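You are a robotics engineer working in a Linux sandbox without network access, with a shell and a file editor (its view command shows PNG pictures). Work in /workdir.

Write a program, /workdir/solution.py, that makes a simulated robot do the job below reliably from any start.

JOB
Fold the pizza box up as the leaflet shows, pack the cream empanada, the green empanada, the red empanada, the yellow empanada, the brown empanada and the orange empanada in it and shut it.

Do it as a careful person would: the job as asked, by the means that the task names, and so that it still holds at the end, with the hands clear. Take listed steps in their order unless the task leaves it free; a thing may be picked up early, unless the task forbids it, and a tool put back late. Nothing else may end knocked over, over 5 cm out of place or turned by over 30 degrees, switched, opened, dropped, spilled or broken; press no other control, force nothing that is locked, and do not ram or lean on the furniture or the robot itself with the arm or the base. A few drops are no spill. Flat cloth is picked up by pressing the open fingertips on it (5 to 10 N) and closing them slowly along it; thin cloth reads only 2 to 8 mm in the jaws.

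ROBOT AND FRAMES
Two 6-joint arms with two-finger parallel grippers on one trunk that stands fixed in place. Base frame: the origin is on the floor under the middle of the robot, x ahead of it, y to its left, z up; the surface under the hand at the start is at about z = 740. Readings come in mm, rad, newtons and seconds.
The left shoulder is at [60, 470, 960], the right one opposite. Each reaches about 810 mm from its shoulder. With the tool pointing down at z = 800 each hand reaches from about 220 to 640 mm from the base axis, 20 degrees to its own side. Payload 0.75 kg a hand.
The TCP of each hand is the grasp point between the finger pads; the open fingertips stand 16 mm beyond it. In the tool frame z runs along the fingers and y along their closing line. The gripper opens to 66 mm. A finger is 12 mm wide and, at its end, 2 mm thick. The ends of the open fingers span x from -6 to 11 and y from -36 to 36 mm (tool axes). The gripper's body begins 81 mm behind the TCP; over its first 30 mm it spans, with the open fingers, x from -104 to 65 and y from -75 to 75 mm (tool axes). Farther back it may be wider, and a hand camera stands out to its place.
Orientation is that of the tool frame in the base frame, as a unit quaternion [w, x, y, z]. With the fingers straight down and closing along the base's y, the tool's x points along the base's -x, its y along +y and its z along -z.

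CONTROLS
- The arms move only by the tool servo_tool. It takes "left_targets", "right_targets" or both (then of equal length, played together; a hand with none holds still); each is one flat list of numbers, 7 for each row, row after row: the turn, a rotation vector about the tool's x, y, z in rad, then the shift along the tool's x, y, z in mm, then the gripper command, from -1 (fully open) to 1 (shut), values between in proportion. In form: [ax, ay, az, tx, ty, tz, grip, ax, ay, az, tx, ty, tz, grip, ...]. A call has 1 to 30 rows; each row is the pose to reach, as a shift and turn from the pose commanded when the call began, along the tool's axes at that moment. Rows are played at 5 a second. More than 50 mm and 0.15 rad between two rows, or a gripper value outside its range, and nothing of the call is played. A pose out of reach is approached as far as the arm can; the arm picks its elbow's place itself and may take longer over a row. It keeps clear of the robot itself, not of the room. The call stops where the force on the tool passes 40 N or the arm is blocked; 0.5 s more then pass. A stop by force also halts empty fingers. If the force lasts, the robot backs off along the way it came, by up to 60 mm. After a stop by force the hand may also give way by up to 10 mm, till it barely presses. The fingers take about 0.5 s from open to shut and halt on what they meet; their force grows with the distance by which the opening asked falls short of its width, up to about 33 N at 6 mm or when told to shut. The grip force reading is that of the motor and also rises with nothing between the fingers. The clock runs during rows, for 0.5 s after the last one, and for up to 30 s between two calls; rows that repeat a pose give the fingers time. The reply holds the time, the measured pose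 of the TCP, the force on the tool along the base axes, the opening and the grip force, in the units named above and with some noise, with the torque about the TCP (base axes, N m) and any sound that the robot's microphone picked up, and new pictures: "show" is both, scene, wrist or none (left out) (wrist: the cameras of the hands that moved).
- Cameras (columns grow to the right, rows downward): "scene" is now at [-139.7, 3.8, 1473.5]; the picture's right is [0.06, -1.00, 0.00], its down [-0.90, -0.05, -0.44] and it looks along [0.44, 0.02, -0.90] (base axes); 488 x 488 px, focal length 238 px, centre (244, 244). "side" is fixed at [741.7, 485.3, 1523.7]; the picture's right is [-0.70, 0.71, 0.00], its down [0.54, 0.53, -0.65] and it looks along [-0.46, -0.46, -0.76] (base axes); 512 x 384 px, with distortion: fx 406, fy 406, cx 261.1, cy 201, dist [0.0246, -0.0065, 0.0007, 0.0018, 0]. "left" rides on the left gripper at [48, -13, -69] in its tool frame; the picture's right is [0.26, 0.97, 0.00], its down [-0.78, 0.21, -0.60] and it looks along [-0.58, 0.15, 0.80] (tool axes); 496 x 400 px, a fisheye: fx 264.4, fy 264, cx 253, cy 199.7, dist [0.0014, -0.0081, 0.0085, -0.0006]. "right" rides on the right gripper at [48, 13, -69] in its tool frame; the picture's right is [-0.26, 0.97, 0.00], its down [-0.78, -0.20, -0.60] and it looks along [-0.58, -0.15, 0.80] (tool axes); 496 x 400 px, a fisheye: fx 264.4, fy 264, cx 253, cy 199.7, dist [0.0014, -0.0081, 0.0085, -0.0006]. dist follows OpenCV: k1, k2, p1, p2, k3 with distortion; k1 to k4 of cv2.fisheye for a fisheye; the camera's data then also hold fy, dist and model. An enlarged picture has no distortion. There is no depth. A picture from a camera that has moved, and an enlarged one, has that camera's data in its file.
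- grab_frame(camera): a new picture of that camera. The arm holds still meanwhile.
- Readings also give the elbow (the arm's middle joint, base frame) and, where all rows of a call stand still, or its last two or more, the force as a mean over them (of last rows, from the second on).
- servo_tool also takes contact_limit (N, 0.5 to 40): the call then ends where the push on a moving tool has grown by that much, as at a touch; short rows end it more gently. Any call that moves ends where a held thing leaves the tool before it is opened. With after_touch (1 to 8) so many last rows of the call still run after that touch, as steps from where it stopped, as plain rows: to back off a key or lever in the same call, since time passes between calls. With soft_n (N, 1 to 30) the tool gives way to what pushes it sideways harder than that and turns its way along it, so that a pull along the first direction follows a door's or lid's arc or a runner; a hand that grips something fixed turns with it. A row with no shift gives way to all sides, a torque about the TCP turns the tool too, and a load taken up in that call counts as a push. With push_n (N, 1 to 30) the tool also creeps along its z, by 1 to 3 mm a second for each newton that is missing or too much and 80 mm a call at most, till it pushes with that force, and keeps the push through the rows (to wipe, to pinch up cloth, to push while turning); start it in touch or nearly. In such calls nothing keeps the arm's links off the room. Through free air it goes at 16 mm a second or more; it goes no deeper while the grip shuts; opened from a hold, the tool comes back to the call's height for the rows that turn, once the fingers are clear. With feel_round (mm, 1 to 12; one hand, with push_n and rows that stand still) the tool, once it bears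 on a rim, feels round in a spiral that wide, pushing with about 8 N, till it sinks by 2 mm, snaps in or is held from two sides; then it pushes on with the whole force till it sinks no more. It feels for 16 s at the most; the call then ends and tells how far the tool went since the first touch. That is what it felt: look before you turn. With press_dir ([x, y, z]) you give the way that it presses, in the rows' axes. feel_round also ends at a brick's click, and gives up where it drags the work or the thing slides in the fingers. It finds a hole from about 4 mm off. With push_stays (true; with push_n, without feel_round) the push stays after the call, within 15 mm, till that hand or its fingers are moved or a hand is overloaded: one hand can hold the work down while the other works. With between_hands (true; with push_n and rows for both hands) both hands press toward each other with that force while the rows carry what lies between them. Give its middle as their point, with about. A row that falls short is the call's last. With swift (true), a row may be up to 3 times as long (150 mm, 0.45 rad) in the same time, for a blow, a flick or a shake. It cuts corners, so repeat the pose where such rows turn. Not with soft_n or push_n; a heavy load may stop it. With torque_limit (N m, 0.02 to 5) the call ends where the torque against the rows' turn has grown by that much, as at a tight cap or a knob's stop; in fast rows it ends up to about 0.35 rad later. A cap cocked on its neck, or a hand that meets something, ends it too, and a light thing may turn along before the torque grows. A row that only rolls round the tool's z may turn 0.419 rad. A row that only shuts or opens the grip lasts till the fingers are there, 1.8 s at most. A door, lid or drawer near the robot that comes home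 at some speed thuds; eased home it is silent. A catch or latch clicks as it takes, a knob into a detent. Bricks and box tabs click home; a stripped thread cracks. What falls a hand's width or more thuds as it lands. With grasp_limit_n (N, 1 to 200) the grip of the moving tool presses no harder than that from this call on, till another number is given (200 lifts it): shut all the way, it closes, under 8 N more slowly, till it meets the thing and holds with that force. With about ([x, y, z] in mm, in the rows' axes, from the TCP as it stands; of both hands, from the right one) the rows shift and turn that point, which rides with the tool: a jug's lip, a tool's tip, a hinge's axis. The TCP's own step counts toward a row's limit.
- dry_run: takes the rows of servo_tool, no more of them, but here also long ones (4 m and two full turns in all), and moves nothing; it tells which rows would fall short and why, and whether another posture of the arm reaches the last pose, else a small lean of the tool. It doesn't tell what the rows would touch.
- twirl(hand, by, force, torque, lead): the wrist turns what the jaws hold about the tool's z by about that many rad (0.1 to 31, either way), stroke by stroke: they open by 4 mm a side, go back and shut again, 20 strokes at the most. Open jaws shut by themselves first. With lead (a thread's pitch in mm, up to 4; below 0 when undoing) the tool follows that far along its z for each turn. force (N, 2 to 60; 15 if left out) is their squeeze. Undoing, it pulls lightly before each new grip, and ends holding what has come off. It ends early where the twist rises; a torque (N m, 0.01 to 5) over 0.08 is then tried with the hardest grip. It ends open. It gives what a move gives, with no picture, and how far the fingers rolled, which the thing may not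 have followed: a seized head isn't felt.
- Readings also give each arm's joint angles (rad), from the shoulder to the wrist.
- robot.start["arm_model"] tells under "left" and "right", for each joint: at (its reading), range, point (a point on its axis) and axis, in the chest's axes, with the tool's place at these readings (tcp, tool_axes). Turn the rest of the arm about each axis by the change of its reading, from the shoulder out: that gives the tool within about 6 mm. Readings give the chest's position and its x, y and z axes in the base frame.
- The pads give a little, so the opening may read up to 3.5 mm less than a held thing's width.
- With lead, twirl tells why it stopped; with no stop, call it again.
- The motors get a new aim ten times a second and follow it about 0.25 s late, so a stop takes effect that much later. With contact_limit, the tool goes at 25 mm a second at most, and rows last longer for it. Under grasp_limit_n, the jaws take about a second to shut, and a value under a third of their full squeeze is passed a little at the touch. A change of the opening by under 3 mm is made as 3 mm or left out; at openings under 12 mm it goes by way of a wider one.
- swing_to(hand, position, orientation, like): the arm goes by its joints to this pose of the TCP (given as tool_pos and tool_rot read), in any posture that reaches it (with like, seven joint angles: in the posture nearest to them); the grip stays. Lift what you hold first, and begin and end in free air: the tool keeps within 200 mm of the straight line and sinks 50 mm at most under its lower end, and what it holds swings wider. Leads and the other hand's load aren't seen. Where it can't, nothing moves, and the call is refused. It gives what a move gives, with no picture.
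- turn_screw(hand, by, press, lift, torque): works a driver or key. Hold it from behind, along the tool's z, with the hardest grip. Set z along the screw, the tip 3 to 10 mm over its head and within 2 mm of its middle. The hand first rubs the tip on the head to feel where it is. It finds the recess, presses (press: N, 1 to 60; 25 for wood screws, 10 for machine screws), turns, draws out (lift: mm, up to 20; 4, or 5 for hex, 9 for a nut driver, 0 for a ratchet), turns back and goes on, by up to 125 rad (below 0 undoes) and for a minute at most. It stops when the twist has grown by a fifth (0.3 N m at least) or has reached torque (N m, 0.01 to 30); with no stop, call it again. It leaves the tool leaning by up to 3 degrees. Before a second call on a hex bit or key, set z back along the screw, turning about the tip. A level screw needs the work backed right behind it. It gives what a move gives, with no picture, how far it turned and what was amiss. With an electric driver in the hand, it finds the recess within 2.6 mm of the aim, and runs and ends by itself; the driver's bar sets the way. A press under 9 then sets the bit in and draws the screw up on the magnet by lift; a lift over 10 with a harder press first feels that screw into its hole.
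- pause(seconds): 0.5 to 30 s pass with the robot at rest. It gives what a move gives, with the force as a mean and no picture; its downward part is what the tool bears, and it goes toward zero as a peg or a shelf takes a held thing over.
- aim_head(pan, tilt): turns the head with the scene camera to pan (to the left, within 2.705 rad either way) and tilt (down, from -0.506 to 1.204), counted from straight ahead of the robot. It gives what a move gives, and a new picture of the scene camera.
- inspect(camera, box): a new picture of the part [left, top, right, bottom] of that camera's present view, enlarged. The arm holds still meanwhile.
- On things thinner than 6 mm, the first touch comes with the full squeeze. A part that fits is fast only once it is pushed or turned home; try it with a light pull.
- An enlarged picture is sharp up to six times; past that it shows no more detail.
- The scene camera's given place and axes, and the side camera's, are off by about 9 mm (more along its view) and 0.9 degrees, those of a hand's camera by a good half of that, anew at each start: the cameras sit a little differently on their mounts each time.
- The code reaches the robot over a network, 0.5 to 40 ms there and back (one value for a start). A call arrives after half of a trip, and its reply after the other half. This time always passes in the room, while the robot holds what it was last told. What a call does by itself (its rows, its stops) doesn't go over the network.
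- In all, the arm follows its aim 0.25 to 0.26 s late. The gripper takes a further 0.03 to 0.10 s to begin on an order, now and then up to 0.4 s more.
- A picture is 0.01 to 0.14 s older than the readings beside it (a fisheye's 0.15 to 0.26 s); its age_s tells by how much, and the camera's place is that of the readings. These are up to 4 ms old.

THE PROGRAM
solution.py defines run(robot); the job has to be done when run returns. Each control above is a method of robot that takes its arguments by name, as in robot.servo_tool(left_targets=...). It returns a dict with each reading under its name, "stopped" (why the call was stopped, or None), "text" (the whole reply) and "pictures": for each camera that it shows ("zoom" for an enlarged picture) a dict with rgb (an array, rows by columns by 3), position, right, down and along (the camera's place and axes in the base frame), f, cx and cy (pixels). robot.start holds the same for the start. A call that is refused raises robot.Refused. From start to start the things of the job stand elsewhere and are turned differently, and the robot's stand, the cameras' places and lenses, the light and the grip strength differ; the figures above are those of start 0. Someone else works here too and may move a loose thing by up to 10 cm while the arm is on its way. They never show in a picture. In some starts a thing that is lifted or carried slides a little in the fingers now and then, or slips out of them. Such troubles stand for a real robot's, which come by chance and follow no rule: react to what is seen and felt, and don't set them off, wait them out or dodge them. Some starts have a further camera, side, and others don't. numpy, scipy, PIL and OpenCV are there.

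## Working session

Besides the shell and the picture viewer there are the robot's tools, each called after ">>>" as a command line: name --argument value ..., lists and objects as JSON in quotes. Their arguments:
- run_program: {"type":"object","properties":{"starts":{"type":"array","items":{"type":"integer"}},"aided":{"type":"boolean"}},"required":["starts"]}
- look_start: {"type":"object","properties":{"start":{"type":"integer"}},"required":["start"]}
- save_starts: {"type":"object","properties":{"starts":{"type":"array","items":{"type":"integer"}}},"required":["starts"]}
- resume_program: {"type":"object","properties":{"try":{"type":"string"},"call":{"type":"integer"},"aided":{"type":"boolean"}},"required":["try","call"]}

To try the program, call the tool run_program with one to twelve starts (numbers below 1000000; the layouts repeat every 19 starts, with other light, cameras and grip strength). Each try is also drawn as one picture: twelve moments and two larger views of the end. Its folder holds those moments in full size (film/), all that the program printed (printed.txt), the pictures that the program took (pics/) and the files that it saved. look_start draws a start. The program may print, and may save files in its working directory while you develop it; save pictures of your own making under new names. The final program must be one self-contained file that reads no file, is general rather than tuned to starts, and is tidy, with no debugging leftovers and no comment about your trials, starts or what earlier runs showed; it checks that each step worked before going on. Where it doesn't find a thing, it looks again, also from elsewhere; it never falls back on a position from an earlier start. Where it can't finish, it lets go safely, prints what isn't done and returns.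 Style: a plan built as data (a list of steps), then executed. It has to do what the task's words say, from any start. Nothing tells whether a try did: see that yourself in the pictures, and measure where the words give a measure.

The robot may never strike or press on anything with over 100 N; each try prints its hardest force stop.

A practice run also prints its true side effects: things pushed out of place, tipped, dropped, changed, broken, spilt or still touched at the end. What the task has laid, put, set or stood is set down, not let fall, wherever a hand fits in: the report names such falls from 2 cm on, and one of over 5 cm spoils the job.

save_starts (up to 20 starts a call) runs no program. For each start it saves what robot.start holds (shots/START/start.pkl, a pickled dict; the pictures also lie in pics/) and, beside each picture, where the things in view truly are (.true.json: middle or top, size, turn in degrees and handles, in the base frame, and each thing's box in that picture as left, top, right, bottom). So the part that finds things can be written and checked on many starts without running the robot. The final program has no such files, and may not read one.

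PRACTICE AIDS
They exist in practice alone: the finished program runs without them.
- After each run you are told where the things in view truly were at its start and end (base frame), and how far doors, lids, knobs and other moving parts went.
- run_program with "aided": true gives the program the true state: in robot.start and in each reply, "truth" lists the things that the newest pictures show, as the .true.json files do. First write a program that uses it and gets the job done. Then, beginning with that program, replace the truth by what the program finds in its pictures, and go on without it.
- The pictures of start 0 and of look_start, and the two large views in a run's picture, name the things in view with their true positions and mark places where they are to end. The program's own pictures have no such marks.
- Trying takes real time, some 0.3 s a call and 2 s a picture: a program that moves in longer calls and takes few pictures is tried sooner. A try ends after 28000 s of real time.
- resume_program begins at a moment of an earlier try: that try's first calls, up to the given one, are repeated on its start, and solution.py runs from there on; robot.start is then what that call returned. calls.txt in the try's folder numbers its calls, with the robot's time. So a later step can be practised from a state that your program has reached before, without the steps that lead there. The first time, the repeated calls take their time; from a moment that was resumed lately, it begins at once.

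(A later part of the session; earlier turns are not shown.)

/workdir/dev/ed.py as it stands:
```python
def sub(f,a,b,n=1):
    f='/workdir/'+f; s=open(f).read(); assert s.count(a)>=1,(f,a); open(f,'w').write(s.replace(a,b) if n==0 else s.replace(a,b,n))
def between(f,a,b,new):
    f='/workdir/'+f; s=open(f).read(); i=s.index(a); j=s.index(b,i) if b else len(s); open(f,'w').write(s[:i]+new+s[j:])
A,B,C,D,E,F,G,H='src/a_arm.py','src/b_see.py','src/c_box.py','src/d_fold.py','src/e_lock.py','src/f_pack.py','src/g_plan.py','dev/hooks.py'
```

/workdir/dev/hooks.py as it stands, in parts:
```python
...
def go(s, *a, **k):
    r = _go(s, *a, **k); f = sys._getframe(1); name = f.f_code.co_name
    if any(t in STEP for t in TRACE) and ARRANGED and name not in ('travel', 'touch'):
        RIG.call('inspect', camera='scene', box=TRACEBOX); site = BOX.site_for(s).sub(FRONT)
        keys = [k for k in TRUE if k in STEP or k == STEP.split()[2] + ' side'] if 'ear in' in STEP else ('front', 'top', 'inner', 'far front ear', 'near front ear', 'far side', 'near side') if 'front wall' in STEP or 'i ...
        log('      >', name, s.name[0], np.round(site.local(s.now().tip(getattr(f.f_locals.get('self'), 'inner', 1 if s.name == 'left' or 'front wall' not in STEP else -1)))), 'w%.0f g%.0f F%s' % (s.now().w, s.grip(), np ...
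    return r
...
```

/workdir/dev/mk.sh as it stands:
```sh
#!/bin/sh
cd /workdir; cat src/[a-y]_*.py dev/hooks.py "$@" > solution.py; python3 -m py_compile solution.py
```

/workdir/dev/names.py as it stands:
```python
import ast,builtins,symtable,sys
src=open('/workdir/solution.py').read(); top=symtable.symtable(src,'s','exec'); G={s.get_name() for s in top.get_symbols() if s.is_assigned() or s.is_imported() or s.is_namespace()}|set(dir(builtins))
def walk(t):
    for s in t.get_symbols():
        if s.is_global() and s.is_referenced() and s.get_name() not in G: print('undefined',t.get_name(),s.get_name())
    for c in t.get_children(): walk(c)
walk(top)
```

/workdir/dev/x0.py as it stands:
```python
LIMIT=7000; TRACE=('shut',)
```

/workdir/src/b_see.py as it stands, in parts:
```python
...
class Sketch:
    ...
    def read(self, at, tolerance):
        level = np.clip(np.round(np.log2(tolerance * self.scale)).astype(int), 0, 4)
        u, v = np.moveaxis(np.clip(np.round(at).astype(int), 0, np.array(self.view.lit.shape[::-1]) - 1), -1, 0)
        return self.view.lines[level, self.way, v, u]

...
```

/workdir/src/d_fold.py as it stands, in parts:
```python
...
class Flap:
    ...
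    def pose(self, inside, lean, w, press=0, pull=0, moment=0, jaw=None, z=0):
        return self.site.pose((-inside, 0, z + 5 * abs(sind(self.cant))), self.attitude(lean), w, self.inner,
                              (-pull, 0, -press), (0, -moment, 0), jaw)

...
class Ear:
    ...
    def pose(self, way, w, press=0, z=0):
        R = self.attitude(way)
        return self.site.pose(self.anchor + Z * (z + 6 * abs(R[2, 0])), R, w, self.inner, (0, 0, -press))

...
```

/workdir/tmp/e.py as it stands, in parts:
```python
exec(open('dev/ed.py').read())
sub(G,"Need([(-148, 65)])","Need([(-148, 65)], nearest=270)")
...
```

View /workdir/tmp/m.png

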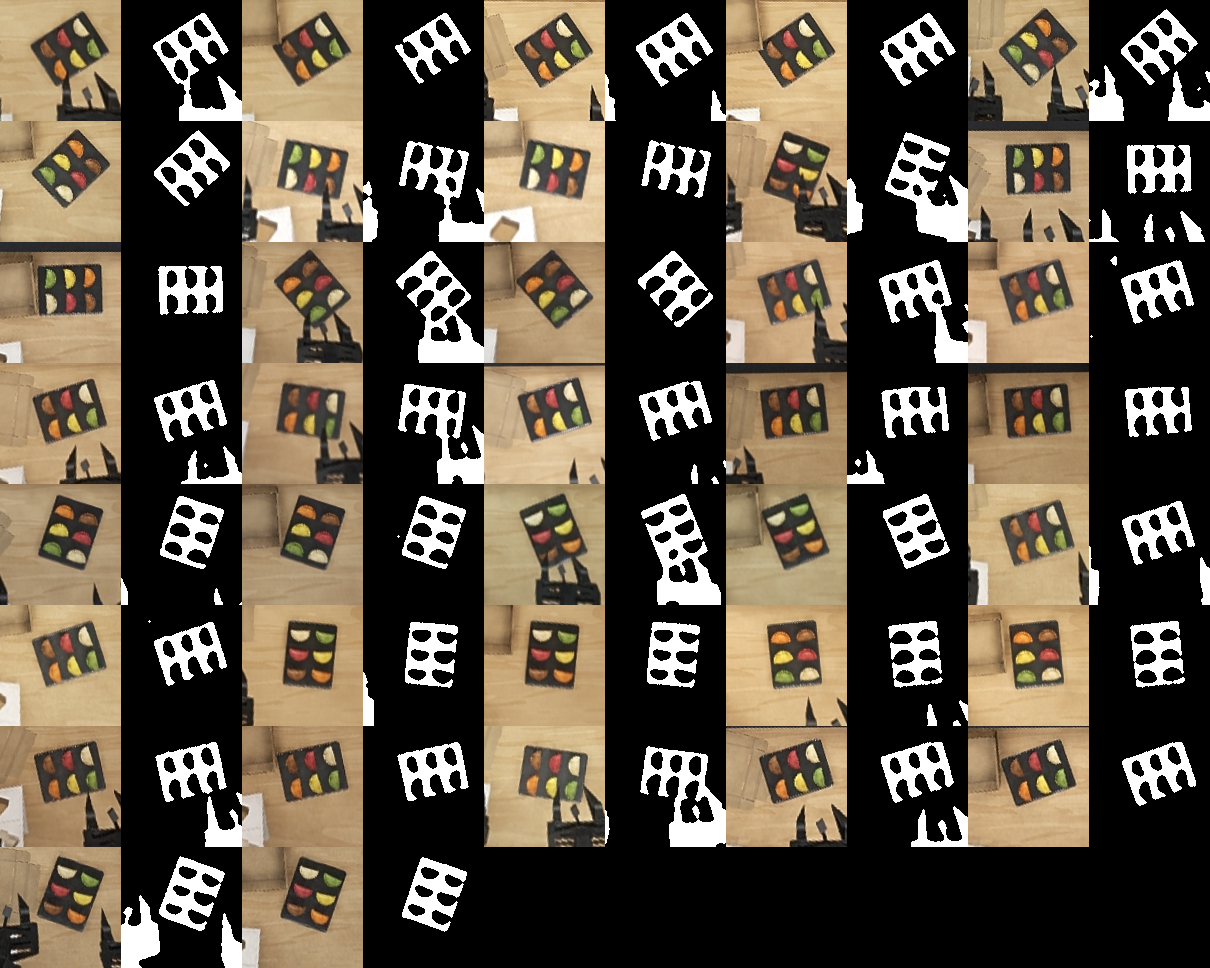

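```bash
cd /workdir; cat src/d_fold.py
```

```text
# ---------------------------------------------------------------- raising a flap that lies on the table

# name: the crease, the panel whose edge the finger works on, and a point of that edge
FLAPS = {
    'far back ear': ('far back ear', 'far back ear', (128, -158)),
    'far corner': ('far side', 'far back ear', (148, -138)),
    'far side': ('far side', 'far side', (149, -20)),
    'near front ear': ('near front ear', 'near front ear', (-128, 163)),
    'near corner': ('near side', 'near front ear', (-148, 140)),
    'near side': ('near side', 'near side', (-149, 45)),
    'inner': ('inner', 'inner', (0, 207.3)),
    'far wing': ('far wing', 'far wing', (137, -295)),
    'near wing': ('near wing', 'near wing', (-137, -295)),
}


class Flap:
    """Folds with one hand: one fingertip holds the card down inside the crease, the other works on the flap's edge."""

    def __init__(self, box, name):
        self.box, self.arm, self.name = box, box.rig.right, name
        self.crease, self.panel, self.edge = FLAPS[name]
        self.way, self.raised = PANELS[self.crease][2], 200 * sind(box.angles['back']) * ('wing' in name)
        self.locate()
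        self.home, choices = None, []
        for self.inner, self.cant in itertools.product((1, -1), (9, -9, 20, -20)):
            poses = [self.pose(0, lean, 46) for lean in range(-8, 49, 7)]
            ease, posture = self.arm.ease(poses)
            choices.append((min(ease, .45) + .01 * ease - .003 * abs(self.cant) - .2 * (not poses[0].clears_platform()),
                            self.inner, self.cant, posture))
        ease, self.inner, self.cant, self.posture = max(choices, key=first)
        if ease < -.3:
            raise Stuck(f'the {name} is out of reach')

    def locate(self):
        """Finds the place on the crease that lies across from the edge's point; returns the angle at which that point stands."""
        (R, t), way = panel_frames({**self.box.angles, 'back': 0, 'lid': 0})[self.panel], rz(self.way)
        edge = R @ vec(*self.edge, -CARD / 2) + t
        out, _, rise = (edge - vec(*PANELS[self.crease][1], -CARD / 2)) @ way
        self.place, self.width = (edge - out * way[:, 0])[:2], np.hypot(out, rise)
        self.site = self.at_crease()
        return bearing((out, rise))

    def at_crease(self):
        return self.box.site_for(self.arm).sub((*self.place, 0), self.way)

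    def attitude(self, lean):
        """The tool is canted and skewed a little so that the lowest corner of the outer finger leads."""
        return ry(-lean) @ rz(-9 * np.sign(self.cant)) @ rx(self.cant) @ rz(90 * self.inner) @ DOWN

    def pose(self, inside, lean, w, press=0, pull=0, moment=0, jaw=None, z=0):
        return self.site.pose((-inside, 0, z + 5 * abs(sind(self.cant))), self.attitude(lean), w, self.inner,
                              (-pull, 0, -press), (0, -moment, 0), jaw)

    def sight(self):
        """Returns the angle at which the flap's edge stands."""
        self.box.sight(self.arm, self.place, rz(self.way) @ self.attitude(0), self.posture, 170 + self.raised / 2)
        angle = self.locate()
        self.home = self.box.site.origin if self.home is None else self.home
        return angle

    def hover(self, inside, z):
        self.arm.go(self.pose(inside, 0, OPEN, z=z + self.raised), free=True)
        if not self.box.look(self.arm, (3, 3, 2, .7, .7, .5), .32):
            raise Stuck('the box is not where it was')
        self.site = self.at_crease()

    def settle(self, pose=None):
        self.arm.settle(self.site, self.inner, pose)

    def land(self, inside, lean):
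        self.arm.go(self.pose(inside, lean, OPEN, z=7), step=12, free=True)
        self.arm.stick = .5
        self.press_down(inside, lean, OPEN)

    def press_down(self, inside, lean, w):
        for z in range(0, -18, -3):
            self.arm.go(self.pose(inside, lean, w, 13, z=z), step=5)
            if self.arm.force()[2] > 8:
                break
        self.settle(self.pose(inside, lean, w, 13))

    def lean(self):
        across = (self.arm.now().R[:, 1] * -self.inner) @ self.site.tilt @ self.site.axes
        return bearing(across[::2]) - bearing((self.attitude(0)[:, 1] * -self.inner)[::2])

    def share(self):
        """The part of the hand's push that the inner fingertip bears."""
        force, moment = self.arm.force() @ self.site.axes, self.arm.read('moment') @ self.site.axes
        return .5 + (1000 * moment[1] + TIP[2] * force[0]) / max(force[2], 10) / self.arm.now().w

    def catch(self, inside):
        """Slides the outer fingertip over the table till it pushes the blank, then sets the inner one down; returns the lean."""
        arm = self.arm

        def sliding(out, lean=-8, z=0, press=0, pull=0):
            return self.pose(inside - out, lean, OPEN, press, pull, -press * OPEN / 1000, z=z - CARD - OPEN * sind(lean))
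        arm.go(sliding(9, z=7), step=12, free=True)
        arm.stick = .5
        for z in range(0, -18, -3):
            arm.go(sliding(9, z=z, press=8), step=5)
            if arm.force()[2] > 6:
                break
        self.site.origin[2] += arm.now().p[2] - sliding(9).p[2]
        arm.go(sliding(9, press=7, pull=5), sliding(-6, press=7, pull=5), step=4)
        self.settle(sliding(-6, press=7))
        self.log = 'c'  # DEV
        arm.go(sliding(-6, -6.5, press=16), rows=2)
        for lean in np.arange(-5, 3, .7):
            arm.go(self.pose(inside + 6, lean, OPEN, 30, moment=-.8), rows=2)
            if self.share() > .45:
                break
        self.log += ' %.1f:%.2f' % (lean, self.share())  # DEV
        self.settle(self.pose(inside, lean, OPEN, 30, moment=-.8))
        return lean

    def stroke(self, angle):
        """Pinches the flap's edge and rolls the hand inward, so that the edge is carried up on the pad.

        A stiff crease needs more push on the edge than one fingertip's friction gives, so the blank is dragged along as well."""
        arm, n = self.arm, self.width
        rise, inside = n * sind(angle), OPEN - n * cosd(angle)
        push, grip, dragged = (20, 10, 4) if self.name.endswith(' ear') else (26, 14, 13) if angle > 8 else (29, 15, 17)

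        def span(roll):
            return inside * cosd(roll) + np.sqrt(max(n * n - (rise + inside * sind(roll)) ** 2, 1)) - 2 * sind(roll)

        def rolled(roll, squeeze=14):
            w = span(roll) + slack
            return self.pose(inside + min(roll, dragged), level + roll, w, press, min(2 * roll, .7 * dragged),
                             min(dragged / 20 - .4, roll / 5 - .8), w - squeeze)
        self.hover(inside - 9, 25 + rise)
        level = self.catch(inside)
        press, done, slack = 30, 0, -1
        arm.go(rolled(0, 5), rows=4, grasp_limit_n=min(grip, 11))
        self.log += ' w%.0f g%.0f F%.0f,%.0f' % (arm.now().w, arm.grip(), *(arm.force() @ self.site.axes)[::2])  # DEV
        for roll in (4, 10, 19, 30, 44)[:4 if 'corner' in self.name else 5]:
            force = (arm.force() - arm.rub() + arm.rub(rolled(done), rolled(roll))) @ self.site.axes
            press += np.clip(push - 2 * (roll > 25) - force[2], -8, 7 if done < 5 else 3)
            slack = arm.now().w - span(done)
            stopped = arm.go(*map(rolled, np.linspace(done + .3, roll, 3)), jaw_step=70, slips=0, grasp_limit_n=min(grip, 9 + roll if roll < 25 else 11))
            self.log += ' |%.0f w%.0f g%.0f F%.0f,%.0f' % (roll, arm.now().w - span(roll), arm.grip(), *(arm.force() @ self.site.axes)[::2])  # DEV
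            if stopped or arm.grip() < 3:
                break
            done = roll
        self.let_go(inside)

    def flatten(self, angle, end):
        """Closes the jaws over a flap that stands high enough to slide up the pad."""
        n = self.width
        inside = 60 - n * cosd(angle) - angle / 15
        flat = end > 170 and inside > n + 4.5
        inside = min(n + 7 * flat, inside)
        self.hover(inside, 16 + n * sind(angle))
        self.land(inside, 0)
        self.log = ''  # DEV
        self.press_over(inside, angle, min(end, 155 if flat else 120 + 52 * inside / n), flat)
        self.let_go(inside)

    def press_over(self, inside, angle, end, flat=False):
        """Closes the jaws and leans in, so that the outer pad lays the flap over; flat presses it right down."""
        arm, n, way = self.arm, self.width, []
        for fold in np.linspace(angle, end, 20):
            lean = max(np.clip((fold - 65) * .8, 0, 40), min(.6 * (fold - angle), 1.3 * (46 - angle), 20))
            on_edge = n * sind(fold - lean) > inside * sind(lean) and fold - lean < 90
            w = inside * cosd(lean) + n * cosd(fold - lean) if on_edge else 0
            w = min(max(w, inside * sind(fold) / sind(fold - lean) * (fold - lean > 45)), OPEN)
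            way.append((inside, lean, w - 3 * (fold < 80), 22, 8))
        for first_row in range(0, 20, 4):
            if arm.go(*(self.pose(*to) for to in way[first_row:first_row + 4]), grasp_limit_n=200):
                return
            self.log += ' %.0f,%.0f' % (*(arm.force() @ self.site.axes)[::2],)  # DEV
            self.settle()
        self.log = 'flatten to %.0f d%.0f w%.0f/%.0f g%.0f F' % (end, inside, arm.now().w, arm.goal.w, arm.grip()) + self.log  # DEV
        for lean in (25, 15, 5) if flat else ():
            arm.go(self.pose(inside, lean, 21, 24, 3))
        self.box.rig.call('pause', seconds=5)

    def let_go(self, inside):
        """Opens the jaws, slides the blank back to where it lay at first and lifts the hand."""
        arm, lean, w = self.arm, self.lean(), self.arm.now().w
        self.settle(self.pose(inside, lean, w, 7))
        arm.go(arm.goal, rows=2)
        arm.stick, lean = 1, max(lean, 25) if w < 30 else lean
        way = [self.pose(inside, lean, min(OPEN, w + 15), 10), self.pose(inside, 10, OPEN, 12)]
        self.site.origin = vec(*(self.at_crease().origin + self.home - self.box.site.origin)[:2], self.site.origin[2]) + 3 * self.site.axes[:, 0]
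        arm.go(*way, self.pose(inside, 6, OPEN, 12, -4), self.pose(inside, 0, OPEN, z=3),
               self.pose(inside, 0, OPEN, z=self.width + 15 + self.raised), step=18, jaw_step=7, turn_step=7, free=True, grasp_limit_n=200)


def fold(box, name, wanted, end=0, tries=6):
    """Bends a flap over as far as the end angle, again and again till it stays at the wanted one."""
    flap = Flap(box, name)
    angle = flap.sight()
    for least in (27, 27, 22, 27, 22, 22)[:tries]:
        if box.angles[flap.crease] > wanted:
            return
        low = angle < least or not end
        for crease in {flap.crease, flap.panel}:
            now = box.angles[crease]
            box.doubts[crease] = (0 if 'wing' in name else max(now - 20, 0), min(now + (44 if low else 76), 115))
        if 'side' in name and not low:
            box.doubts.update({name.replace('side', ear): (-50, 40) for ear in ('front ear', 'back ear')})
        if low:
            flap.stroke(angle)
        else:
            flap.flatten(angle, end)
        before, angle = angle, flap.sight()
        log(name, flap.log, '=> %.0f' % angle, brief())  # DEV
        if before > wanted - 8 and end:
            end += 8
    if box.angles[flap.crease] <= wanted:
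        raise Stuck(f'the {name} does not stay up')


# ---------------------------------------------------------------- turning an ear in

class Ear:
    """One fingertip holds the floor down beside the side wall; the other sweeps the ear round its upright crease.

    The sweep and the way back are given as the direction from the one fingertip to the other, and the opening."""

    ANCHOR, CANTS = vec(83, 69, 0), (-13, 14)
    SWEEP = ((28, 66), (50, 66), (70, 66), (85, 60), (100, 50), (110, 39), (119, 28), (124, 18), (126, 9))
    BACK = ((115, 35), (92, 66))

    def __init__(self, box, name):
        self.box, self.arm, self.name, self.side = box, box.rig.right, name, PANELS[name][0]
        self.mirror = vec(1 if 'far' in name else -1, 1 if 'front' in name else -1, 1)
        self.anchor, self.site, choices = self.ANCHOR * self.mirror, box.site_for(self.arm), []
        for self.inner in (1, -1):
            ease, posture = self.arm.ease([self.pose(*to) for to in self.SWEEP])
            facing = self.attitude(30)[:, 0] @ (self.mirror * Y)
            choices.append((min(ease, .3) + .1 * facing, self.inner, posture))
        _, self.inner, self.posture = max(choices, key=first)

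    def attitude(self, way, slant=1):
        """At first the sweeping finger's tip leads, lest the side wall be tipped in; at last the holding finger keeps off that wall."""
        cant = -np.interp(way, (85, 120), self.CANTS) * self.mirror.prod()
        return rz(bearing(rz(way)[:, 0] * self.mirror)) @ ry(-6 * slant) @ rx(cant * slant) @ rz(90 * self.inner) @ DOWN

    def pose(self, way, w, press=0, z=0):
        R = self.attitude(way)
        return self.site.pose(self.anchor + Z * (z + 6 * abs(R[2, 0])), R, w, self.inner, (0, 0, -press))

    def sight(self):
        self.site = self.box.sight(self.arm, self.anchor[:2], self.attitude(60, 0), self.posture)
        return self.box.angles[self.name]

    def path(self, angle):
        return self.SWEEP[0 if angle < 15 else 1 if angle < 35 else 2:]

    def sweep(self, angle):
        arm, way = self.arm, self.path(angle)
        arm.go(self.pose(*way[0], z=70), free=True)
        if not self.box.look(arm):
            raise Stuck('the box is not where it was')
        self.site = self.box.site_for(arm)
        self.box.doubts[self.name] = (max(angle - 20, 0), 116)
        self.box.doubt(self.side, 8, 8)
        arm.go(self.pose(*way[0], z=7), free=True)
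        for z in range(0, -15, -3):
            arm.go(self.pose(*way[0], 12, z), step=5)
            if arm.force()[2] > 8:
                break
        self.log = 'land'  # DEV
        for part in filter(None, (way[:-7], way[-7:-6], way[-6:-4], way[-4:-2], way[-2:])):
            arm.settle(self.site, self.inner)
            arm.go(*(self.pose(*to, 23) for to in part), jaw_step=4.5, turn_step=4.5)
            self.log += ' %.0f%+.0f' % (arm.force()[2], -arm.rub()[2])  # DEV
        arm.settle(self.site, self.inner)
        arm.go(*(self.pose(*to, 15) for to in self.BACK), *(self.pose(*self.BACK[-1], z=z) for z in (4, 80)), jaw_step=8, free=True)


class Tuck(Ear):
    """Folds a turned-in ear flat against its wall; the holding fingertip stands beyond the ear's end."""

    ANCHOR, CANTS = vec(39, 86, 0), (0, 0)
    SWEEP = [(bearing(v), norm(v)) for v in (vec(62.4 - (39.5 + a / 27) * sind(a), 17.1 + (39.5 + a / 27) * cosd(a))
                                             for a in range(40, 161, 15))]
    BACK = SWEEP[7:3:-1]

    def path(self, angle):
        return self.SWEEP


def turn_in(box, method, name, wanted):
    ear = method(box, name)
    angle = ear.sight()
    for _ in range(3):
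        if angle > wanted:
            return
        ear.sweep(angle)
        angle = ear.sight()
        log(name, ear.log, '=> %.0f' % angle)  # DEV
    if angle <= wanted:
        raise Stuck(f'the {name} does not stay in')
```

```bash
cd /workdir; cat src/a_arm.py
```

```text
import collections
import contextlib
import functools
import itertools
import re

import cv2
import numpy as np
from scipy.ndimage import distance_transform_edt, map_coordinates
from scipy.spatial.transform import Rotation

# ---------------------------------------------------------------- geometry (mm, degrees)

X, Y, Z = np.eye(3)
DOWN = np.diag([-1., 1., -1.])
TIP = np.array([5.4, 0, 16])
OPEN = 66
TABLE = 740
CARD = 3


class Stuck(Exception):
    """A step that could not be done."""


def vec(*v): return np.array(v, float)
def norm(v, axis=-1): return np.linalg.norm(v, axis=axis)
def unit(v): return np.asarray(v, float) / norm(v)
def sind(d): return np.sin(np.radians(d))
def cosd(d): return np.cos(np.radians(d))
def bearing(v): return np.degrees(np.arctan2(v[1], v[0]))
def wrap(d): return (d + 180) % 360 - 180
def expr(v): return Rotation.from_rotvec(np.asarray(v, float)).as_matrix()
def logr(R): return Rotation.from_matrix(R).as_rotvec()
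def turn(axis, d): return expr(unit(axis) * np.radians(d))
def rx(d): return turn(X, d)
def ry(d): return turn(Y, d)
def rz(d): return turn(Z, d)
def floats(v): return [float(x) for x in v]
def first(items): return items[0]
def last(items): return items[-1]


class Pose:
    """Place and turn of the TCP, the opening, the opening to ask for, and the wrench the hand is to exert."""

    def __init__(self, p, R, w, load=np.zeros(6), jaw=None):
        self.p, self.R, self.w, self.load = np.array(p, float), R, w, load
        self.jaw = w if jaw is None else jaw

    def tip(self, finger=0):
        return self.p + self.R @ (TIP + Y * finger * self.w / 2)

    def clears_platform(self):
        x, _, z = (self.p + BODY @ self.R.T).T
        return ((x > PLATFORM_X) | (z > PLATFORM_Z)).all()

    def moved(self, shift):
        return Pose(self.p + shift, self.R, self.w, self.load, self.jaw)

    def blend(self, other, t):
        def mix(a, b): return a + (b - a) * t
        return Pose(mix(self.p, other.p), self.R @ expr(logr(self.R.T @ other.R) * t), mix(self.w, other.w),
                    mix(self.load, other.load), mix(self.jaw, other.jaw))


class Site:
    """A level frame in which a hand's poses are given; tilt makes up for the error in that hand's reading."""

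    def __init__(self, origin=np.zeros(3), axes=np.eye(3), tilt=np.eye(3)):
        self.origin, self.axes, self.tilt = origin, axes, tilt

    def sub(self, at, way=0):
        return Site(self.world(at), self.axes @ rz(way), self.tilt)

    def world(self, at):
        return self.origin + self.axes @ np.asarray(at, float)

    def local(self, point):
        return (point - self.origin) @ self.axes

    def pose(self, at, R, w, finger=0, force=(0, 0, 0), moment=(0, 0, 0), jaw=None):
        """The pose that has one fingertip (or, for finger 0, the middle between the tips) at a place."""
        R = self.tilt @ self.axes @ R
        lever, force = R @ (TIP + Y * finger * w / 2), self.axes @ force
        load = np.r_[force, np.cross(lever / 1000, force) + self.axes @ moment]
        return Pose(self.world(at) - lever, R, w, load, jaw)


ROOM = Site()

# ---------------------------------------------------------------- arms

JOINTS = [0, 1, 3, 4, 5, 6]
SPRING = vec(68, 330, 190, 70, 80, 25)              # N m per rad
STICK = vec(3.7, 11.3, 9.5, 5, 3, 8) / 1000         # rad that a joint lags by its friction
SAG = vec(0, 36, 20, 50, 45, 0) / 1000              # rad per metre of lever under the hand's weight

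# how far the six joints' readings, the scene camera's place and aim and the hand camera's aim may be off, and a single look
CAUSES = np.r_[np.radians((.9, .4, .4, 2.5, 2.2, 3)), 8, 8, 4, np.radians((.4, .4, .9, .35, .35, .35))]
SCATTER = np.r_[2.5, 2.5, 1.5, np.radians((.4, .4, .3))]
CLEAR_TIPS = .42

BODY = np.array([(x, y, z) for z in (-81, -111) for x, y in ((-104, 0), (65, 0), (0, 75), (0, -75))])
PLATFORM_X, PLATFORM_Z = 185, 865
PARK = {'left': vec(330, 400, 1030), 'right': vec(300, -620, 1050)}


class Arm:
    """One arm. Its orders lead the wanted poses by what the soft joints will give."""

    def __init__(self, rig, name):
        self.rig, self.name = rig, name
        model, chest = rig.arm_model[name], np.array(rig.last['chest position'])
        self.axes = [unit(model['axis'][j]) for j in JOINTS]
        self.points = [chest + model['point'][j] for j in JOINTS]
        self.rest, self.limits = np.array(model['at'])[JOINTS], np.array(model['range'])[JOINTS]
        self.tcp, self.frame = chest + model['tcp'], Rotation.from_matrix(np.array(model['tool_axes']).T).as_matrix()
        self.length, self.hand = norm(np.diff(np.array(self.points)[[1, 2, 4]], axis=0)).sum(), norm(self.tcp - self.points[4])
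        self.lag, self.lead, self.stick = np.zeros(6), np.zeros(6), 1
        self.mount, self.mount_merit = np.zeros(3), .2
        self.error, self.causes, self.doubt = np.zeros(6), 0 * CAUSES, np.diag(CAUSES ** 2)
        self.goal = self.now()
        self.sync()

    def read(self, key): return self.rig.last[f'{self.name}_{key}']
    def joints(self): return np.array(self.read('joint angles'))[JOINTS]
    def force(self): return np.array(self.read('wrist_force'))
    def grip(self): return self.read('finger_force')

    def now(self):
        w, x, y, z = self.read('tool_rot')
        return Pose(self.read('tool_pos'), Rotation.from_quat([x, y, z, w]).as_matrix(), self.read('width'))

    def view(self):
        self.rig.call('pause', seconds=.6)
        picture = self.rig.call('grab_frame', camera=self.name)['pictures'][self.name]
        if self.mount_merit < CLEAR_TIPS and self.now().w > OPEN - 3:
            self.mount, self.mount_merit = max((self.mount, self.mount_merit), mount_error(View(picture), self.now()), key=last)
        return View(picture, self.now().R @ self.mount)

    def find_mount(self):
        """Turns the parked hand till its camera sees the fingertips against something light."""
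        for roll, lean in ((50, 0), (0, -25), (0, 0), (50, -25), (-50, 0)):
            if self.mount_merit < CLEAR_TIPS:
                self.travel(Pose(PARK[self.name], rz(roll) @ ry(lean) @ DOWN, OPEN))
                self.view()
                log('mount', self.name, roll, self.mount, '%.2f' % self.mount_merit)  # DEV

    def effects(self):
        """What each cause of error does to the reading of the tool's place and turn in the present posture."""
        _, R, J = self.forward(self.joints())
        return np.c_[np.r_[J[:3] * 1000, J[3:]], np.eye(6), np.r_[0 * R, R]]

    def likely_error(self):
        """The shift and turn by which this hand's reading is likely off, and the doubt in them."""
        H = self.effects()
        return H @ self.causes, np.sqrt(np.diag(H @ self.doubt @ H.T))

    def note_error(self, error):
        H, self.error = self.effects(), error
        gain = self.doubt @ H.T @ np.linalg.inv(H @ self.doubt @ H.T + np.diag(SCATTER ** 2))
        self.causes, self.doubt = self.causes + gain @ (error - H @ self.causes), self.doubt - gain @ H @ self.doubt

    def sync(self):
        now = self.now()
        self.order = Pose(now.p + self.lead[:3] * 1000, expr(self.lead[3:]) @ now.R, now.w, jaw=self.goal.jaw)

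    def resync(self):
        """After a stop the orders count from another pose; the motors' effort tells how far that leads the hand."""
        J = self.forward(self.joints())[2]
        self.lead = J @ (SAG * J[2] - J.T @ np.r_[self.force(), self.read('moment')] / SPRING)
        self.sync()

    def forward(self, q):
        R, t, joints = np.eye(3), np.zeros(3), []
        for axis, point, angle in zip(self.axes, self.points, q - self.rest):
            a, p = R @ axis, R @ point + t
            Q = expr(a * angle)
            R, t = Q @ R, Q @ (t - p) + p
            joints.append((a, p))
        tcp, (axes, points) = R @ self.tcp + t, np.moveaxis(joints, 1, 0)
        return tcp, R @ self.frame, np.c_[np.cross(axes, tcp - points) / 1000, axes].T

    def solve(self, pose, q):
        for _ in range(25):
            p, R, J = self.forward(q)
            error = np.r_[(pose.p - p) / 1000, logr(pose.R @ R.T)]
            if np.abs(error).max() < 5e-5:
                break
            step = J.T @ np.linalg.solve(J @ J.T + 1e-6 * np.eye(6), error)
            q = q + step * min(1, .4 / np.abs(step).max())
        return q, J, np.abs(error).max() < 1e-3

    def ease(self, poses):
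        """How far (rad) the joints stay from their ends along these poses, and the posture for the first."""
        if max(norm(pose.p - self.hand * pose.R[:, 2] - self.points[1]) for pose in poses) > self.length - 6:
            return -9, None
        q = vec(-np.radians(bearing(poses[0].p - self.points[0])), .3, 1.4, 0, 1.4, 0)
        q[5] = np.radians(bearing(self.forward(q)[1].T @ poses[0].R[:, 0]))
        path = []
        for pose in poses:
            q, _, reached = self.solve(pose, q)
            if not reached:
                return -9, None
            path.append(q)
        choices = []
        for wrist in (np.array(path), path * vec(1, 1, 1, 1, -1, 1) + vec(0, 0, 0, np.pi, 0, np.pi)):
            wrist -= 2 * np.pi * np.round((wrist.max(0) + wrist.min(0)) / 4 / np.pi)
            choices.append((min((wrist - self.limits[:, 0]).min(), (self.limits[:, 1] - wrist).min(), np.abs(wrist[:, 4]).min()), wrist[0]))
        return max(choices, key=lambda choice: choice[0] - abs(choice[1][3]) / 50)

    def above(self, pose):
        """The pose raised over all that stands on the table, and drawn toward the shoulder if it is out of reach there."""
        inward = unit((self.points[0] - pose.p) * (1, 1, 0))
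        raised = [Pose(pose.p + Z * max(self.rig.overhead - pose.p[2], 0) + inward * by, pose.R, OPEN) for by in (0, 25, 50, 90, -40)]
        return next((at for at in raised if self.ease([at])[0] > .12), raised[0])

    def travel(self, pose, posture=None):
        """Goes to a pose in free air, over all that stands on the table and with the wrist wound as in this posture."""
        posture, here = self.ease([pose])[1] if posture is None else posture, self.goal
        if posture is None:
            raise Stuck(f'the {self.name} hand does not reach that far')
        if np.abs(posture - self.joints())[[3, 5]].max() > 1.2 or norm(pose.p - here.p) > 130:
            start, end = self.above(here), self.above(pose)
            if start.p[2] > here.p[2] + 10:
                self.go(start, step=45, free=True)
            for t in (.25, .5, .75, 1):
                posture = self.solve(pose.blend(end, t), posture)[0]
            x, y, z, w = Rotation.from_matrix(end.R).as_quat()
            self.rig.call('swing_to', hand=self.name, position=floats(end.p), orientation=floats((w, x, y, z)),
                          like=floats(np.insert(posture, 2, 0)))
            self.order = self.goal = Pose(end.p, end.R, self.goal.w, jaw=self.goal.jaw)
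            self.lag, self.stick = np.zeros(6), 1
        self.go(pose, step=40, free=True, grasp_limit_n=200)
        self.error = self.likely_error()[0]

    def park(self):
        if norm(self.goal.p - PARK[self.name]) > 30:
            self.travel(Pose(PARK[self.name], DOWN, OPEN))

    def withdraw(self):
        """Lets go and backs out along the fingers from wherever the hand is."""
        now, self.stick = self.now(), 1
        if now.p[2] < self.rig.overhead - 10:
            w = min(now.w + 14, OPEN)
            self.go(Pose(now.p, now.R, w), Pose(now.p - 80 * now.R[:, 2], now.R, w), step=12, rows=3, free=True)

    def follow(self, poses):
        """The Jacobian, the joints' lag and their longest step at each of these poses."""
        (q, J, _), lag = self.solve(self.goal, self.joints()), self.lag
        states = [(J, lag, 0)]
        for pose in poses:
            after, J, _ = self.solve(pose, q)
            lag, stride, q = np.clip(lag + (after - q) / .002, -1, 1), np.abs(after - q).max(), after
            states.append((J, lag, stride))
        return states

    def rub(self, *poses):
        """The force that the joints' friction adds to the reading: now, or after these poses."""
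        J, lag, _ = self.follow(poses)[-1]
        return -np.linalg.solve(J.T, SPRING * STICK * self.stick * lag)[:3]

    def go(self, *way, step=30., turn_step=5., rows=1, jaw_step=25., free=False, slips=3, **options):
        """Moves through the poses and returns why it stopped, if it did.

        free says that the hand ends in free air, slips how often it goes on after the card has left the fingers."""
        poses = []
        for a, b in zip((self.goal, *way), way):
            n = int(np.ceil(max(rows, norm(b.p - a.p) / step, np.degrees(norm(logr(a.R.T @ b.R))) / turn_step,
                                abs(b.jaw - a.jaw) / jaw_step, norm(b.load - a.load) / 10)))
            poses += [a.blend(b, (i + 1) / n) for i in range(n)]
        orders, before = [], self.order
        for pose, (J, self.lag, stride) in zip(poses, self.follow(poses)[1:]):
            self.lead = J @ (STICK * self.stick * self.lag + SAG * J[2] + J.T @ pose.load / SPRING)
            order = Pose(pose.p + self.lead[:3] * 1000, expr(self.lead[3:]) @ pose.R, pose.w, jaw=pose.jaw)
            n = 1 + int(max(norm(order.p - before.p) / 48, norm(logr(before.R.T @ order.R)) / .145,
                            min(stride / .12, 4) * pose.load.any()))
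            orders += [(before.blend(order, (i + 1) / n), pose) for i in range(n)]
            before = order
        while orders:
            part, base = orders[:30], self.order
            flat = [v for o, _ in part for v in (*logr(base.R.T @ o.R), *(o.p - base.p) @ base.R, np.clip(1 - o.jaw / 33, -1, 1))]
            reply = self.rig.call('servo_tool', **{self.name + '_targets': floats(flat)}, **options)
            row = re.search(r'stopped in row (\d+)', reply['text'])
            played = int(row[1]) if row else len(part)
            (self.order, self.goal), orders = part[played - 1], orders[played:]
            if 'commanded pose is now the measured' in reply['text'] or 'out of reach' in reply['text']:
                now = self.now()
                self.goal = Pose(now.p, now.R, now.w, jaw=self.goal.jaw)
                for arm in self.rig.arms:
                    arm.resync()
            if slips and 'held thing' in reply['text']:
                for arm in self.rig.arms:
                    if arm.goal.load.any():
                        arm.go(arm.goal, slips=0)
                return self.go(*(pose for _, pose in orders or part[-1:]), jaw_step=jaw_step, free=free, slips=slips - 1, **options)
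            if reply['stopped'] or 'out of reach' in reply['text']:
                return reply['stopped'] or 'out of reach'
        if free:
            self.sync()
        return None

    def settle(self, site, finger, pose=None):
        """Shifts the site so that the place where this fingertip has come to rest is the place that the pose meant."""
        pose = pose or self.goal
        shift = self.now().tip(finger) - pose.tip(finger)
        site.origin, self.goal = site.origin + shift, pose.moved(shift)

    def touch(self, pose, depth=30):
        """Lowers the hand from this pose till it no longer follows; returns the pose at the height where it rests."""
        light = Pose(pose.p, pose.R, pose.w, jaw=pose.jaw)
        self.go(light)
        for down in range(5, depth + 6, 5):
            before = self.now().p[2]
            if self.go(light.moved(-Z * down), rows=2) or (before - self.now().p[2] < 2 and self.force()[2] > 5):
                return pose.moved(Z * (self.now().p[2] - pose.p[2]))
        raise Stuck('the fingers met nothing')

    def bear(self, pose, most=33, rounds=5):
        """Goes to a loaded pose and corrects the load till the reading shows its downward force."""
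        wanted, scale = -pose.load[2], .85
        for _ in range(rounds):
            if self.go(Pose(pose.p, pose.R, pose.w, pose.load * scale, pose.jaw), rows=2, slips=0):
                return False
            missing = min(wanted - self.force()[2], most - norm(self.force()))
            if missing < 2.5:
                return True
            scale += min(.7 * missing, 10) / wanted
        return False


class Rig:
    def __init__(self, robot):
        self.robot, self.last, self.arm_model = robot, robot.start, robot.start['arm_model']
        self.arms = self.left, self.right = Arm(self, 'left'), Arm(self, 'right')
        self.clicks, self.overhead = 0, TABLE + 150

    def call(self, tool, **arguments):
        reply = getattr(self.robot, tool)(**arguments)
        if 'right_tool_pos' in reply:
            self.last = reply
        self.clicks += sum(line.count('click') for line in reply['text'].splitlines() if line.startswith('heard'))
        return reply
```

```bash
cd /workdir; python3 - <<'EOF'
exec(open('dev/ed.py').read())
sub(D,"arm.go(self.pose(*way[0], z=7), free=True)","arm.go(self.pose(*way[0], z=7), step=14, free=True)")
EOF
cp -r src old/src13; sh dev/mk.sh dev/x0.py; python3 dev/names.py
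```

```text
(no output)
```

>>> run_program --starts '[165,169,156,157,159,160,163,164,168,170,161,166]' --aided true

```text
start 165: the program ran to its end; ended at 2359 s after 1604 calls; force stops 1, the hardest at 40 N; side effects: none; picture: runs/161_start165/film.png
truly, at the start (base frame, mm): pizza box middle [342.0, -364.0, 741.0], turned 163.0 degrees; empanada middle [469.0, 148.0, 754.0], turned 176.0 degrees; pizza box inside top [342.0, -365.0, 743.0], turned 163.0 degrees; empanada middle [566.0, 135.0, 754.0], turned 166.0 degrees; empanada middle [458.0, 71.0, 754.0], turned 169.0 degrees; empanada middle [556.0, 57.0, 754.0], turned 179.0 degrees; empanada middle [447.0, -6.0, 754.0], turned 177.0 degrees; empanada middle [545.0, -20.0, 754.0], turned 168.0 degrees; pizza box leaflet middle [618.0, -408.0, 873.0], turned -97.0 degrees; pizza box left front ear middle [500.0, -273.0, 741.0], turned to -0.0 degrees (shut 90.0, open 0.0); pizza box left side middle [462.0, -400.0, 741.0], turned to 0.0 degrees (shut 90.0, open 0.0); pizza box front wall middle [380.0, -238.0, 741.0], turned to -0.0 degrees (shut 90.0, open 0.0); pizza box wall top middle [388.0, -212.0, 741.0], turned to 0.0 degrees (shut 90.0, open 0.0); pizza box inner wall middle [395.0, -186.0, 741.0], turned to 0.0 degrees (shut 90.0, open 0.0); baking sheet middle [507.0, 66.0, 744.0], turned 172.0 degrees; pizza box left back ear middle [425.0, -524.0, 741.0], turned to 0.0 degrees (shut 90.0, open 0.0)
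truly, at the end (base frame, mm): pizza box middle [331.0, -180.0, 741.0], turned -176.0 degrees; empanada middle [382.0, -233.0, 753.0], turned 99.0 degrees; pizza box inside top [331.0, -182.0, 743.0], turned -176.0 degrees; empanada middle [283.0, -238.0, 753.0], turned 97.0 degrees; empanada middle [334.0, -231.0, 753.0], turned 95.0 degrees; empanada middle [382.0, -141.0, 753.0], turned 96.0 degrees; empanada middle [331.0, -139.0, 753.0], turned -90.0 degrees; empanada middle [282.0, -147.0, 753.0], turned 106.0 degrees; right succulent trough middle [485.0, 535.0, 798.0], turned -90.0 degrees; pizza box right back ear middle [264.0, -289.0, 766.0], turned to 89.6 degrees (shut 90.0, open 0.0); pizza box back wall middle [338.0, -288.0, 766.0], turned to 87.5 degrees (shut 90.0, open 0.0); pizza box leaflet middle [637.0, -414.0, 873.0], turned -97.0 degrees
truly, parts that move: pizza box left front ear turns from 90 (shut) to 0 (open) degrees: -0 at the start, -74.3 to 139.9 on the way, 89.6 at the end; pizza box left side turns from 90 (shut) to 0 (open) degrees: 0 at the start, -0.1 to 159.6 on the way, 91.2 at the end; pizza box front wall turns from 90 (shut) to 0 (open) degrees: -0 at the start, -4.7 to 90.6 on the way, 89.5 at the end; pizza box wall top turns from 90 (shut) to 0 (open) degrees: 0 at the start, -0.2 to 82.6 on the way, 80.2 at the end; pizza box inner wall turns from 90 (shut) to 0 (open) degrees: 0 at the start, -0.1 to 136.3 on the way, 98.9 at the end; pizza box left back ear turns from 90 (shut) to 0 (open) degrees: 0 at the start, -74.2 to 167.8 on the way, 89.5 at the end; pizza box lid turns from 90 (shut) to 0 (open) degrees: 0 at the start, -2.5 to 94.4 on the way, 94.4 at the end; pizza box left lid wing turns from 90 (shut)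 to 0 (open) degrees: 0 at the start, 0 to 157.3 on the way, 91.4 at the end
1 troubles

start 169: the program ran to its end; ended at 1610 s after 1096 calls; force stops 1, the hardest at 43 N; side effects: none; picture: runs/161_start169/film.png
truly, at the start (base frame, mm): pizza box middle [407.0, -245.0, 741.0], turned 175.0 degrees; empanada middle [455.0, 90.0, 754.0], turned -120.0 degrees; pizza box inside top [407.0, -247.0, 743.0], turned 175.0 degrees; empanada middle [510.0, 172.0, 754.0], turned -130.0 degrees; empanada middle [520.0, 47.0, 754.0], turned -127.0 degrees; empanada middle [575.0, 129.0, 754.0], turned -117.0 degrees; empanada middle [584.0, 3.0, 754.0], turned -119.0 degrees; empanada middle [639.0, 85.0, 754.0], turned -128.0 degrees; pizza box right side middle [282.0, -234.0, 741.0], turned to 0.0 degrees (shut 90.0, open 0.0); pizza box front wall middle [419.0, -115.0, 741.0], turned to -0.0 degrees (shut 90.0, open 0.0); pizza box wall top middle [421.0, -88.0, 741.0], turned to 0.0 degrees (shut 90.0, open 0.0); pizza box right front ear middle [294.0, -102.0, 741.0], turned to -0.0 degrees (shut 90.0, open 0.0); pizza box inner wall middle [423.0, -61.0, 741.0], turned to 0.0 degrees (shut 90.0, open 0.0); pizza box left side middle [532.0, -257.0, 741.0], turned to 0.0 degrees (shut 90.0, open 0.0); pizza box back wall middle [395.0, -376.0, 741.0], turned to -0.0 degrees (shut 90.0, open 0.0); pizza box left front ear middle [544.0, -125.0, 741.0], turned to -0.0 degrees (shut 90.0, open 0.0)
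truly, at the end (base frame, mm): pizza box middle [337.0, -75.0, 741.0], turned -176.0 degrees; empanada middle [392.0, -115.0, 753.0], turned -83.0 degrees; pizza box inside top [337.0, -77.0, 743.0], turned -176.0 degrees; empanada middle [293.0, -121.0, 753.0], turned -85.0 degrees; empanada middle [339.0, -122.0, 753.0], turned -88.0 degrees; empanada middle [389.0, -31.0, 753.0], turned -102.0 degrees; empanada middle [343.0, -36.0, 753.0], turned -81.0 degrees; empanada middle [286.0, -40.0, 753.0], turned 108.0 degrees; right succulent trough middle [635.0, 535.0, 798.0], turned -90.0 degrees; pizza box wall top middle [330.0, 28.0, 790.0], turned to 80.9 degrees (shut 90.0, open 0.0)
truly, parts that move: pizza box right side turns from 90 (shut) to 0 (open) degrees: 0 at the start, -0.1 to 152.4 on the way, 89.6 at the end; pizza box front wall turns from 90 (shut) to 0 (open) degrees: -0 at the start, -3.9 to 90.6 on the way, 89.5 at the end; pizza box wall top turns from 90 (shut) to 0 (open) degrees: 0 at the start, -0.4 to 82.5 on the way, 80.9 at the end; pizza box right front ear turns from 90 (shut) to 0 (open) degrees: -0 at the start, -48.5 to 146.9 on the way, 89.6 at the end; pizza box inner wall turns from 90 (shut) to 0 (open) degrees: 0 at the start, 0 to 129 on the way, 98.1 at the end; pizza box left side turns from 90 (shut) to 0 (open) degrees: 0 at the start, -0.1 to 148.6 on the way, 89.6 at the end; pizza box back wall turns from 90 (shut) to 0 (open) degrees: -0 at the start, -7.5 to 90.6 on the way, 87.5 at the end; pizza box left front ear turns from 90 (shut) to 0 (open) degrees: -0 at the start, -29.3 to 138.1 on the way, 89.6 at the end
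0 troubles

start 156: the program ran to its end; ended at 1646 s after 1096 calls; force stops 0; side effects: none; picture: runs/161_start156/film.png
truly, at the start (base frame, mm): pizza box middle [359.0, -200.0, 741.0], turned 179.0 degrees; empanada middle [427.0, 194.0, 754.0], turned -91.0 degrees; pizza box inside top [359.0, -201.0, 743.0], turned 179.0 degrees; empanada middle [436.0, 292.0, 754.0], turned -101.0 degrees; empanada middle [505.0, 187.0, 754.0], turned -98.0 degrees; empanada middle [514.0, 285.0, 754.0], turned -88.0 degrees; empanada middle [582.0, 179.0, 754.0], turned -90.0 degrees; empanada middle [592.0, 278.0, 754.0], turned -99.0 degrees; pizza box right front ear middle [234.0, -66.0, 741.0], turned to -0.0 degrees (shut 90.0, open 0.0); pizza box inner wall middle [360.0, -15.0, 741.0], turned to 0.0 degrees (shut 90.0, open 0.0); pizza box wall top middle [360.0, -42.0, 741.0], turned to 0.0 degrees (shut 90.0, open 0.0); pizza box front wall middle [360.0, -69.0, 741.0], turned to -0.0 degrees (shut 90.0, open 0.0); pizza box right side middle [233.0, -199.0, 741.0], turned to 0.0 degrees (shut 90.0, open 0.0); pizza box left front ear middle [485.0, -69.0, 741.0], turned to -0.0 degrees (shut 90.0, open 0.0); baking sheet middle [508.0, 236.0, 744.0], turned -95.0 degrees; pizza box left side middle [484.0, -201.0, 741.0], turned to 0.0 degrees (shut 90.0, open 0.0)
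truly, at the end (base frame, mm): pizza box middle [364.0, -52.0, 741.0], turned -173.0 degrees; empanada middle [421.0, -91.0, 753.0], turned -82.0 degrees; pizza box inside top [364.0, -53.0, 743.0], turned -173.0 degrees; empanada middle [320.0, -105.0, 753.0], turned 101.0 degrees; empanada middle [372.0, -95.0, 753.0], turned 99.0 degrees; empanada middle [406.0, 0.0, 753.0], turned -83.0 degrees; empanada middle [360.0, -12.0, 753.0], turned -84.0 degrees; empanada middle [312.0, -8.0, 753.0], turned -79.0 degrees; baking sheet middle [508.0, 236.0, 744.0], turned -95.0 degrees; pizza box wall top middle [352.0, 51.0, 790.0], turned to 83.2 degrees (shut 90.0, open 0.0); pizza box front wall middle [351.0, 54.0, 766.0], turned to 89.5 degrees (shut 90.0, open 0.0); pizza box inner wall middle [352.0, 47.0, 767.0], turned to 96.2 degrees (shut 90.0, open 0.0); pizza box left front ear middle [424.0, 60.0, 766.0], turned to 89.6 degrees (shut 90.0, open 0.0); pizza box lid flap middle [353.0, 43.0, 763.0], turned to 85.0 degrees (shut 90.0, open 0.0); pizza box right front ear middle [280.0, 42.0, 766.0], turned to 89.6 degrees (shut 90.0, open 0.0)
truly, parts that move: pizza box right front ear turns from 90 (shut) to 0 (open) degrees: -0 at the start, -52.6 to 147.1 on the way, 89.6 at the end; pizza box inner wall turns from 90 (shut) to 0 (open) degrees: 0 at the start, 0 to 133.6 on the way, 96.2 at the end; pizza box wall top turns from 90 (shut) to 0 (open) degrees: 0 at the start, -0.2 to 83.9 on the way, 83.2 at the end; pizza box front wall turns from 90 (shut) to 0 (open) degrees: -0 at the start, -7.9 to 90.7 on the way, 89.5 at the end; pizza box right side turns from 90 (shut) to 0 (open) degrees: 0 at the start, -0.1 to 154.3 on the way, 89.6 at the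 end; pizza box left front ear turns from 90 (shut) to 0 (open) degrees: -0 at the start, -70.5 to 137.3 on the way, 89.6 at the end; pizza box left side turns from 90 (shut) to 0 (open) degrees: 0 at the start, -0.1 to 158.8 on the way, 89.6 at the end; pizza box right back ear turns from 90 (shut) to 0 (open) degrees: 0 at the start, -53 to 172 on the way, 89.4 at the end
1 troubles

start 157: the program ran to its end; ended at 1655 s after 1117 calls; force stops 0; side effects: none; picture: runs/161_start157/film.png
truly, at the start (base frame, mm): pizza box middle [477.0, -319.0, 741.0], turned 142.0 degrees; empanada middle [405.0, 211.0, 754.0], turned -143.0 degrees; pizza box inside top [476.0, -320.0, 743.0], turned 142.0 degrees; empanada middle [487.0, 264.0, 754.0], turned -153.0 degrees; empanada middle [447.0, 145.0, 754.0], turned -150.0 degrees; empanada middle [530.0, 199.0, 754.0], turned -140.0 degrees; empanada middle [490.0, 80.0, 754.0], turned -142.0 degrees; empanada middle [572.0, 134.0, 754.0], turned -151.0 degrees; pizza box right front ear middle [459.0, -137.0, 741.0], turned to 0.0 degrees (shut 90.0, open 0.0); pizza box right side middle [378.0, -242.0, 741.0], turned to 0.0 degrees (shut 90.0, open 0.0); pizza box front wall middle [557.0, -215.0, 741.0], turned to -0.0 degrees (shut 90.0, open 0.0); pizza box wall top middle [574.0, -194.0, 741.0], turned to 0.0 degrees (shut 90.0, open 0.0); baking sheet middle [488.0, 173.0, 744.0], turned -147.0 degrees; pizza box inner wall middle [591.0, -172.0, 741.0], turned to 0.0 degrees (shut 90.0, open 0.0); pizza box right back ear middle [298.0, -344.0, 741.0], turned to 0.0 degrees (shut 90.0, open 0.0); pizza box back wall middle [397.0, -422.0, 741.0], turned to -0.0 degrees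 (shut 90.0, open 0.0)
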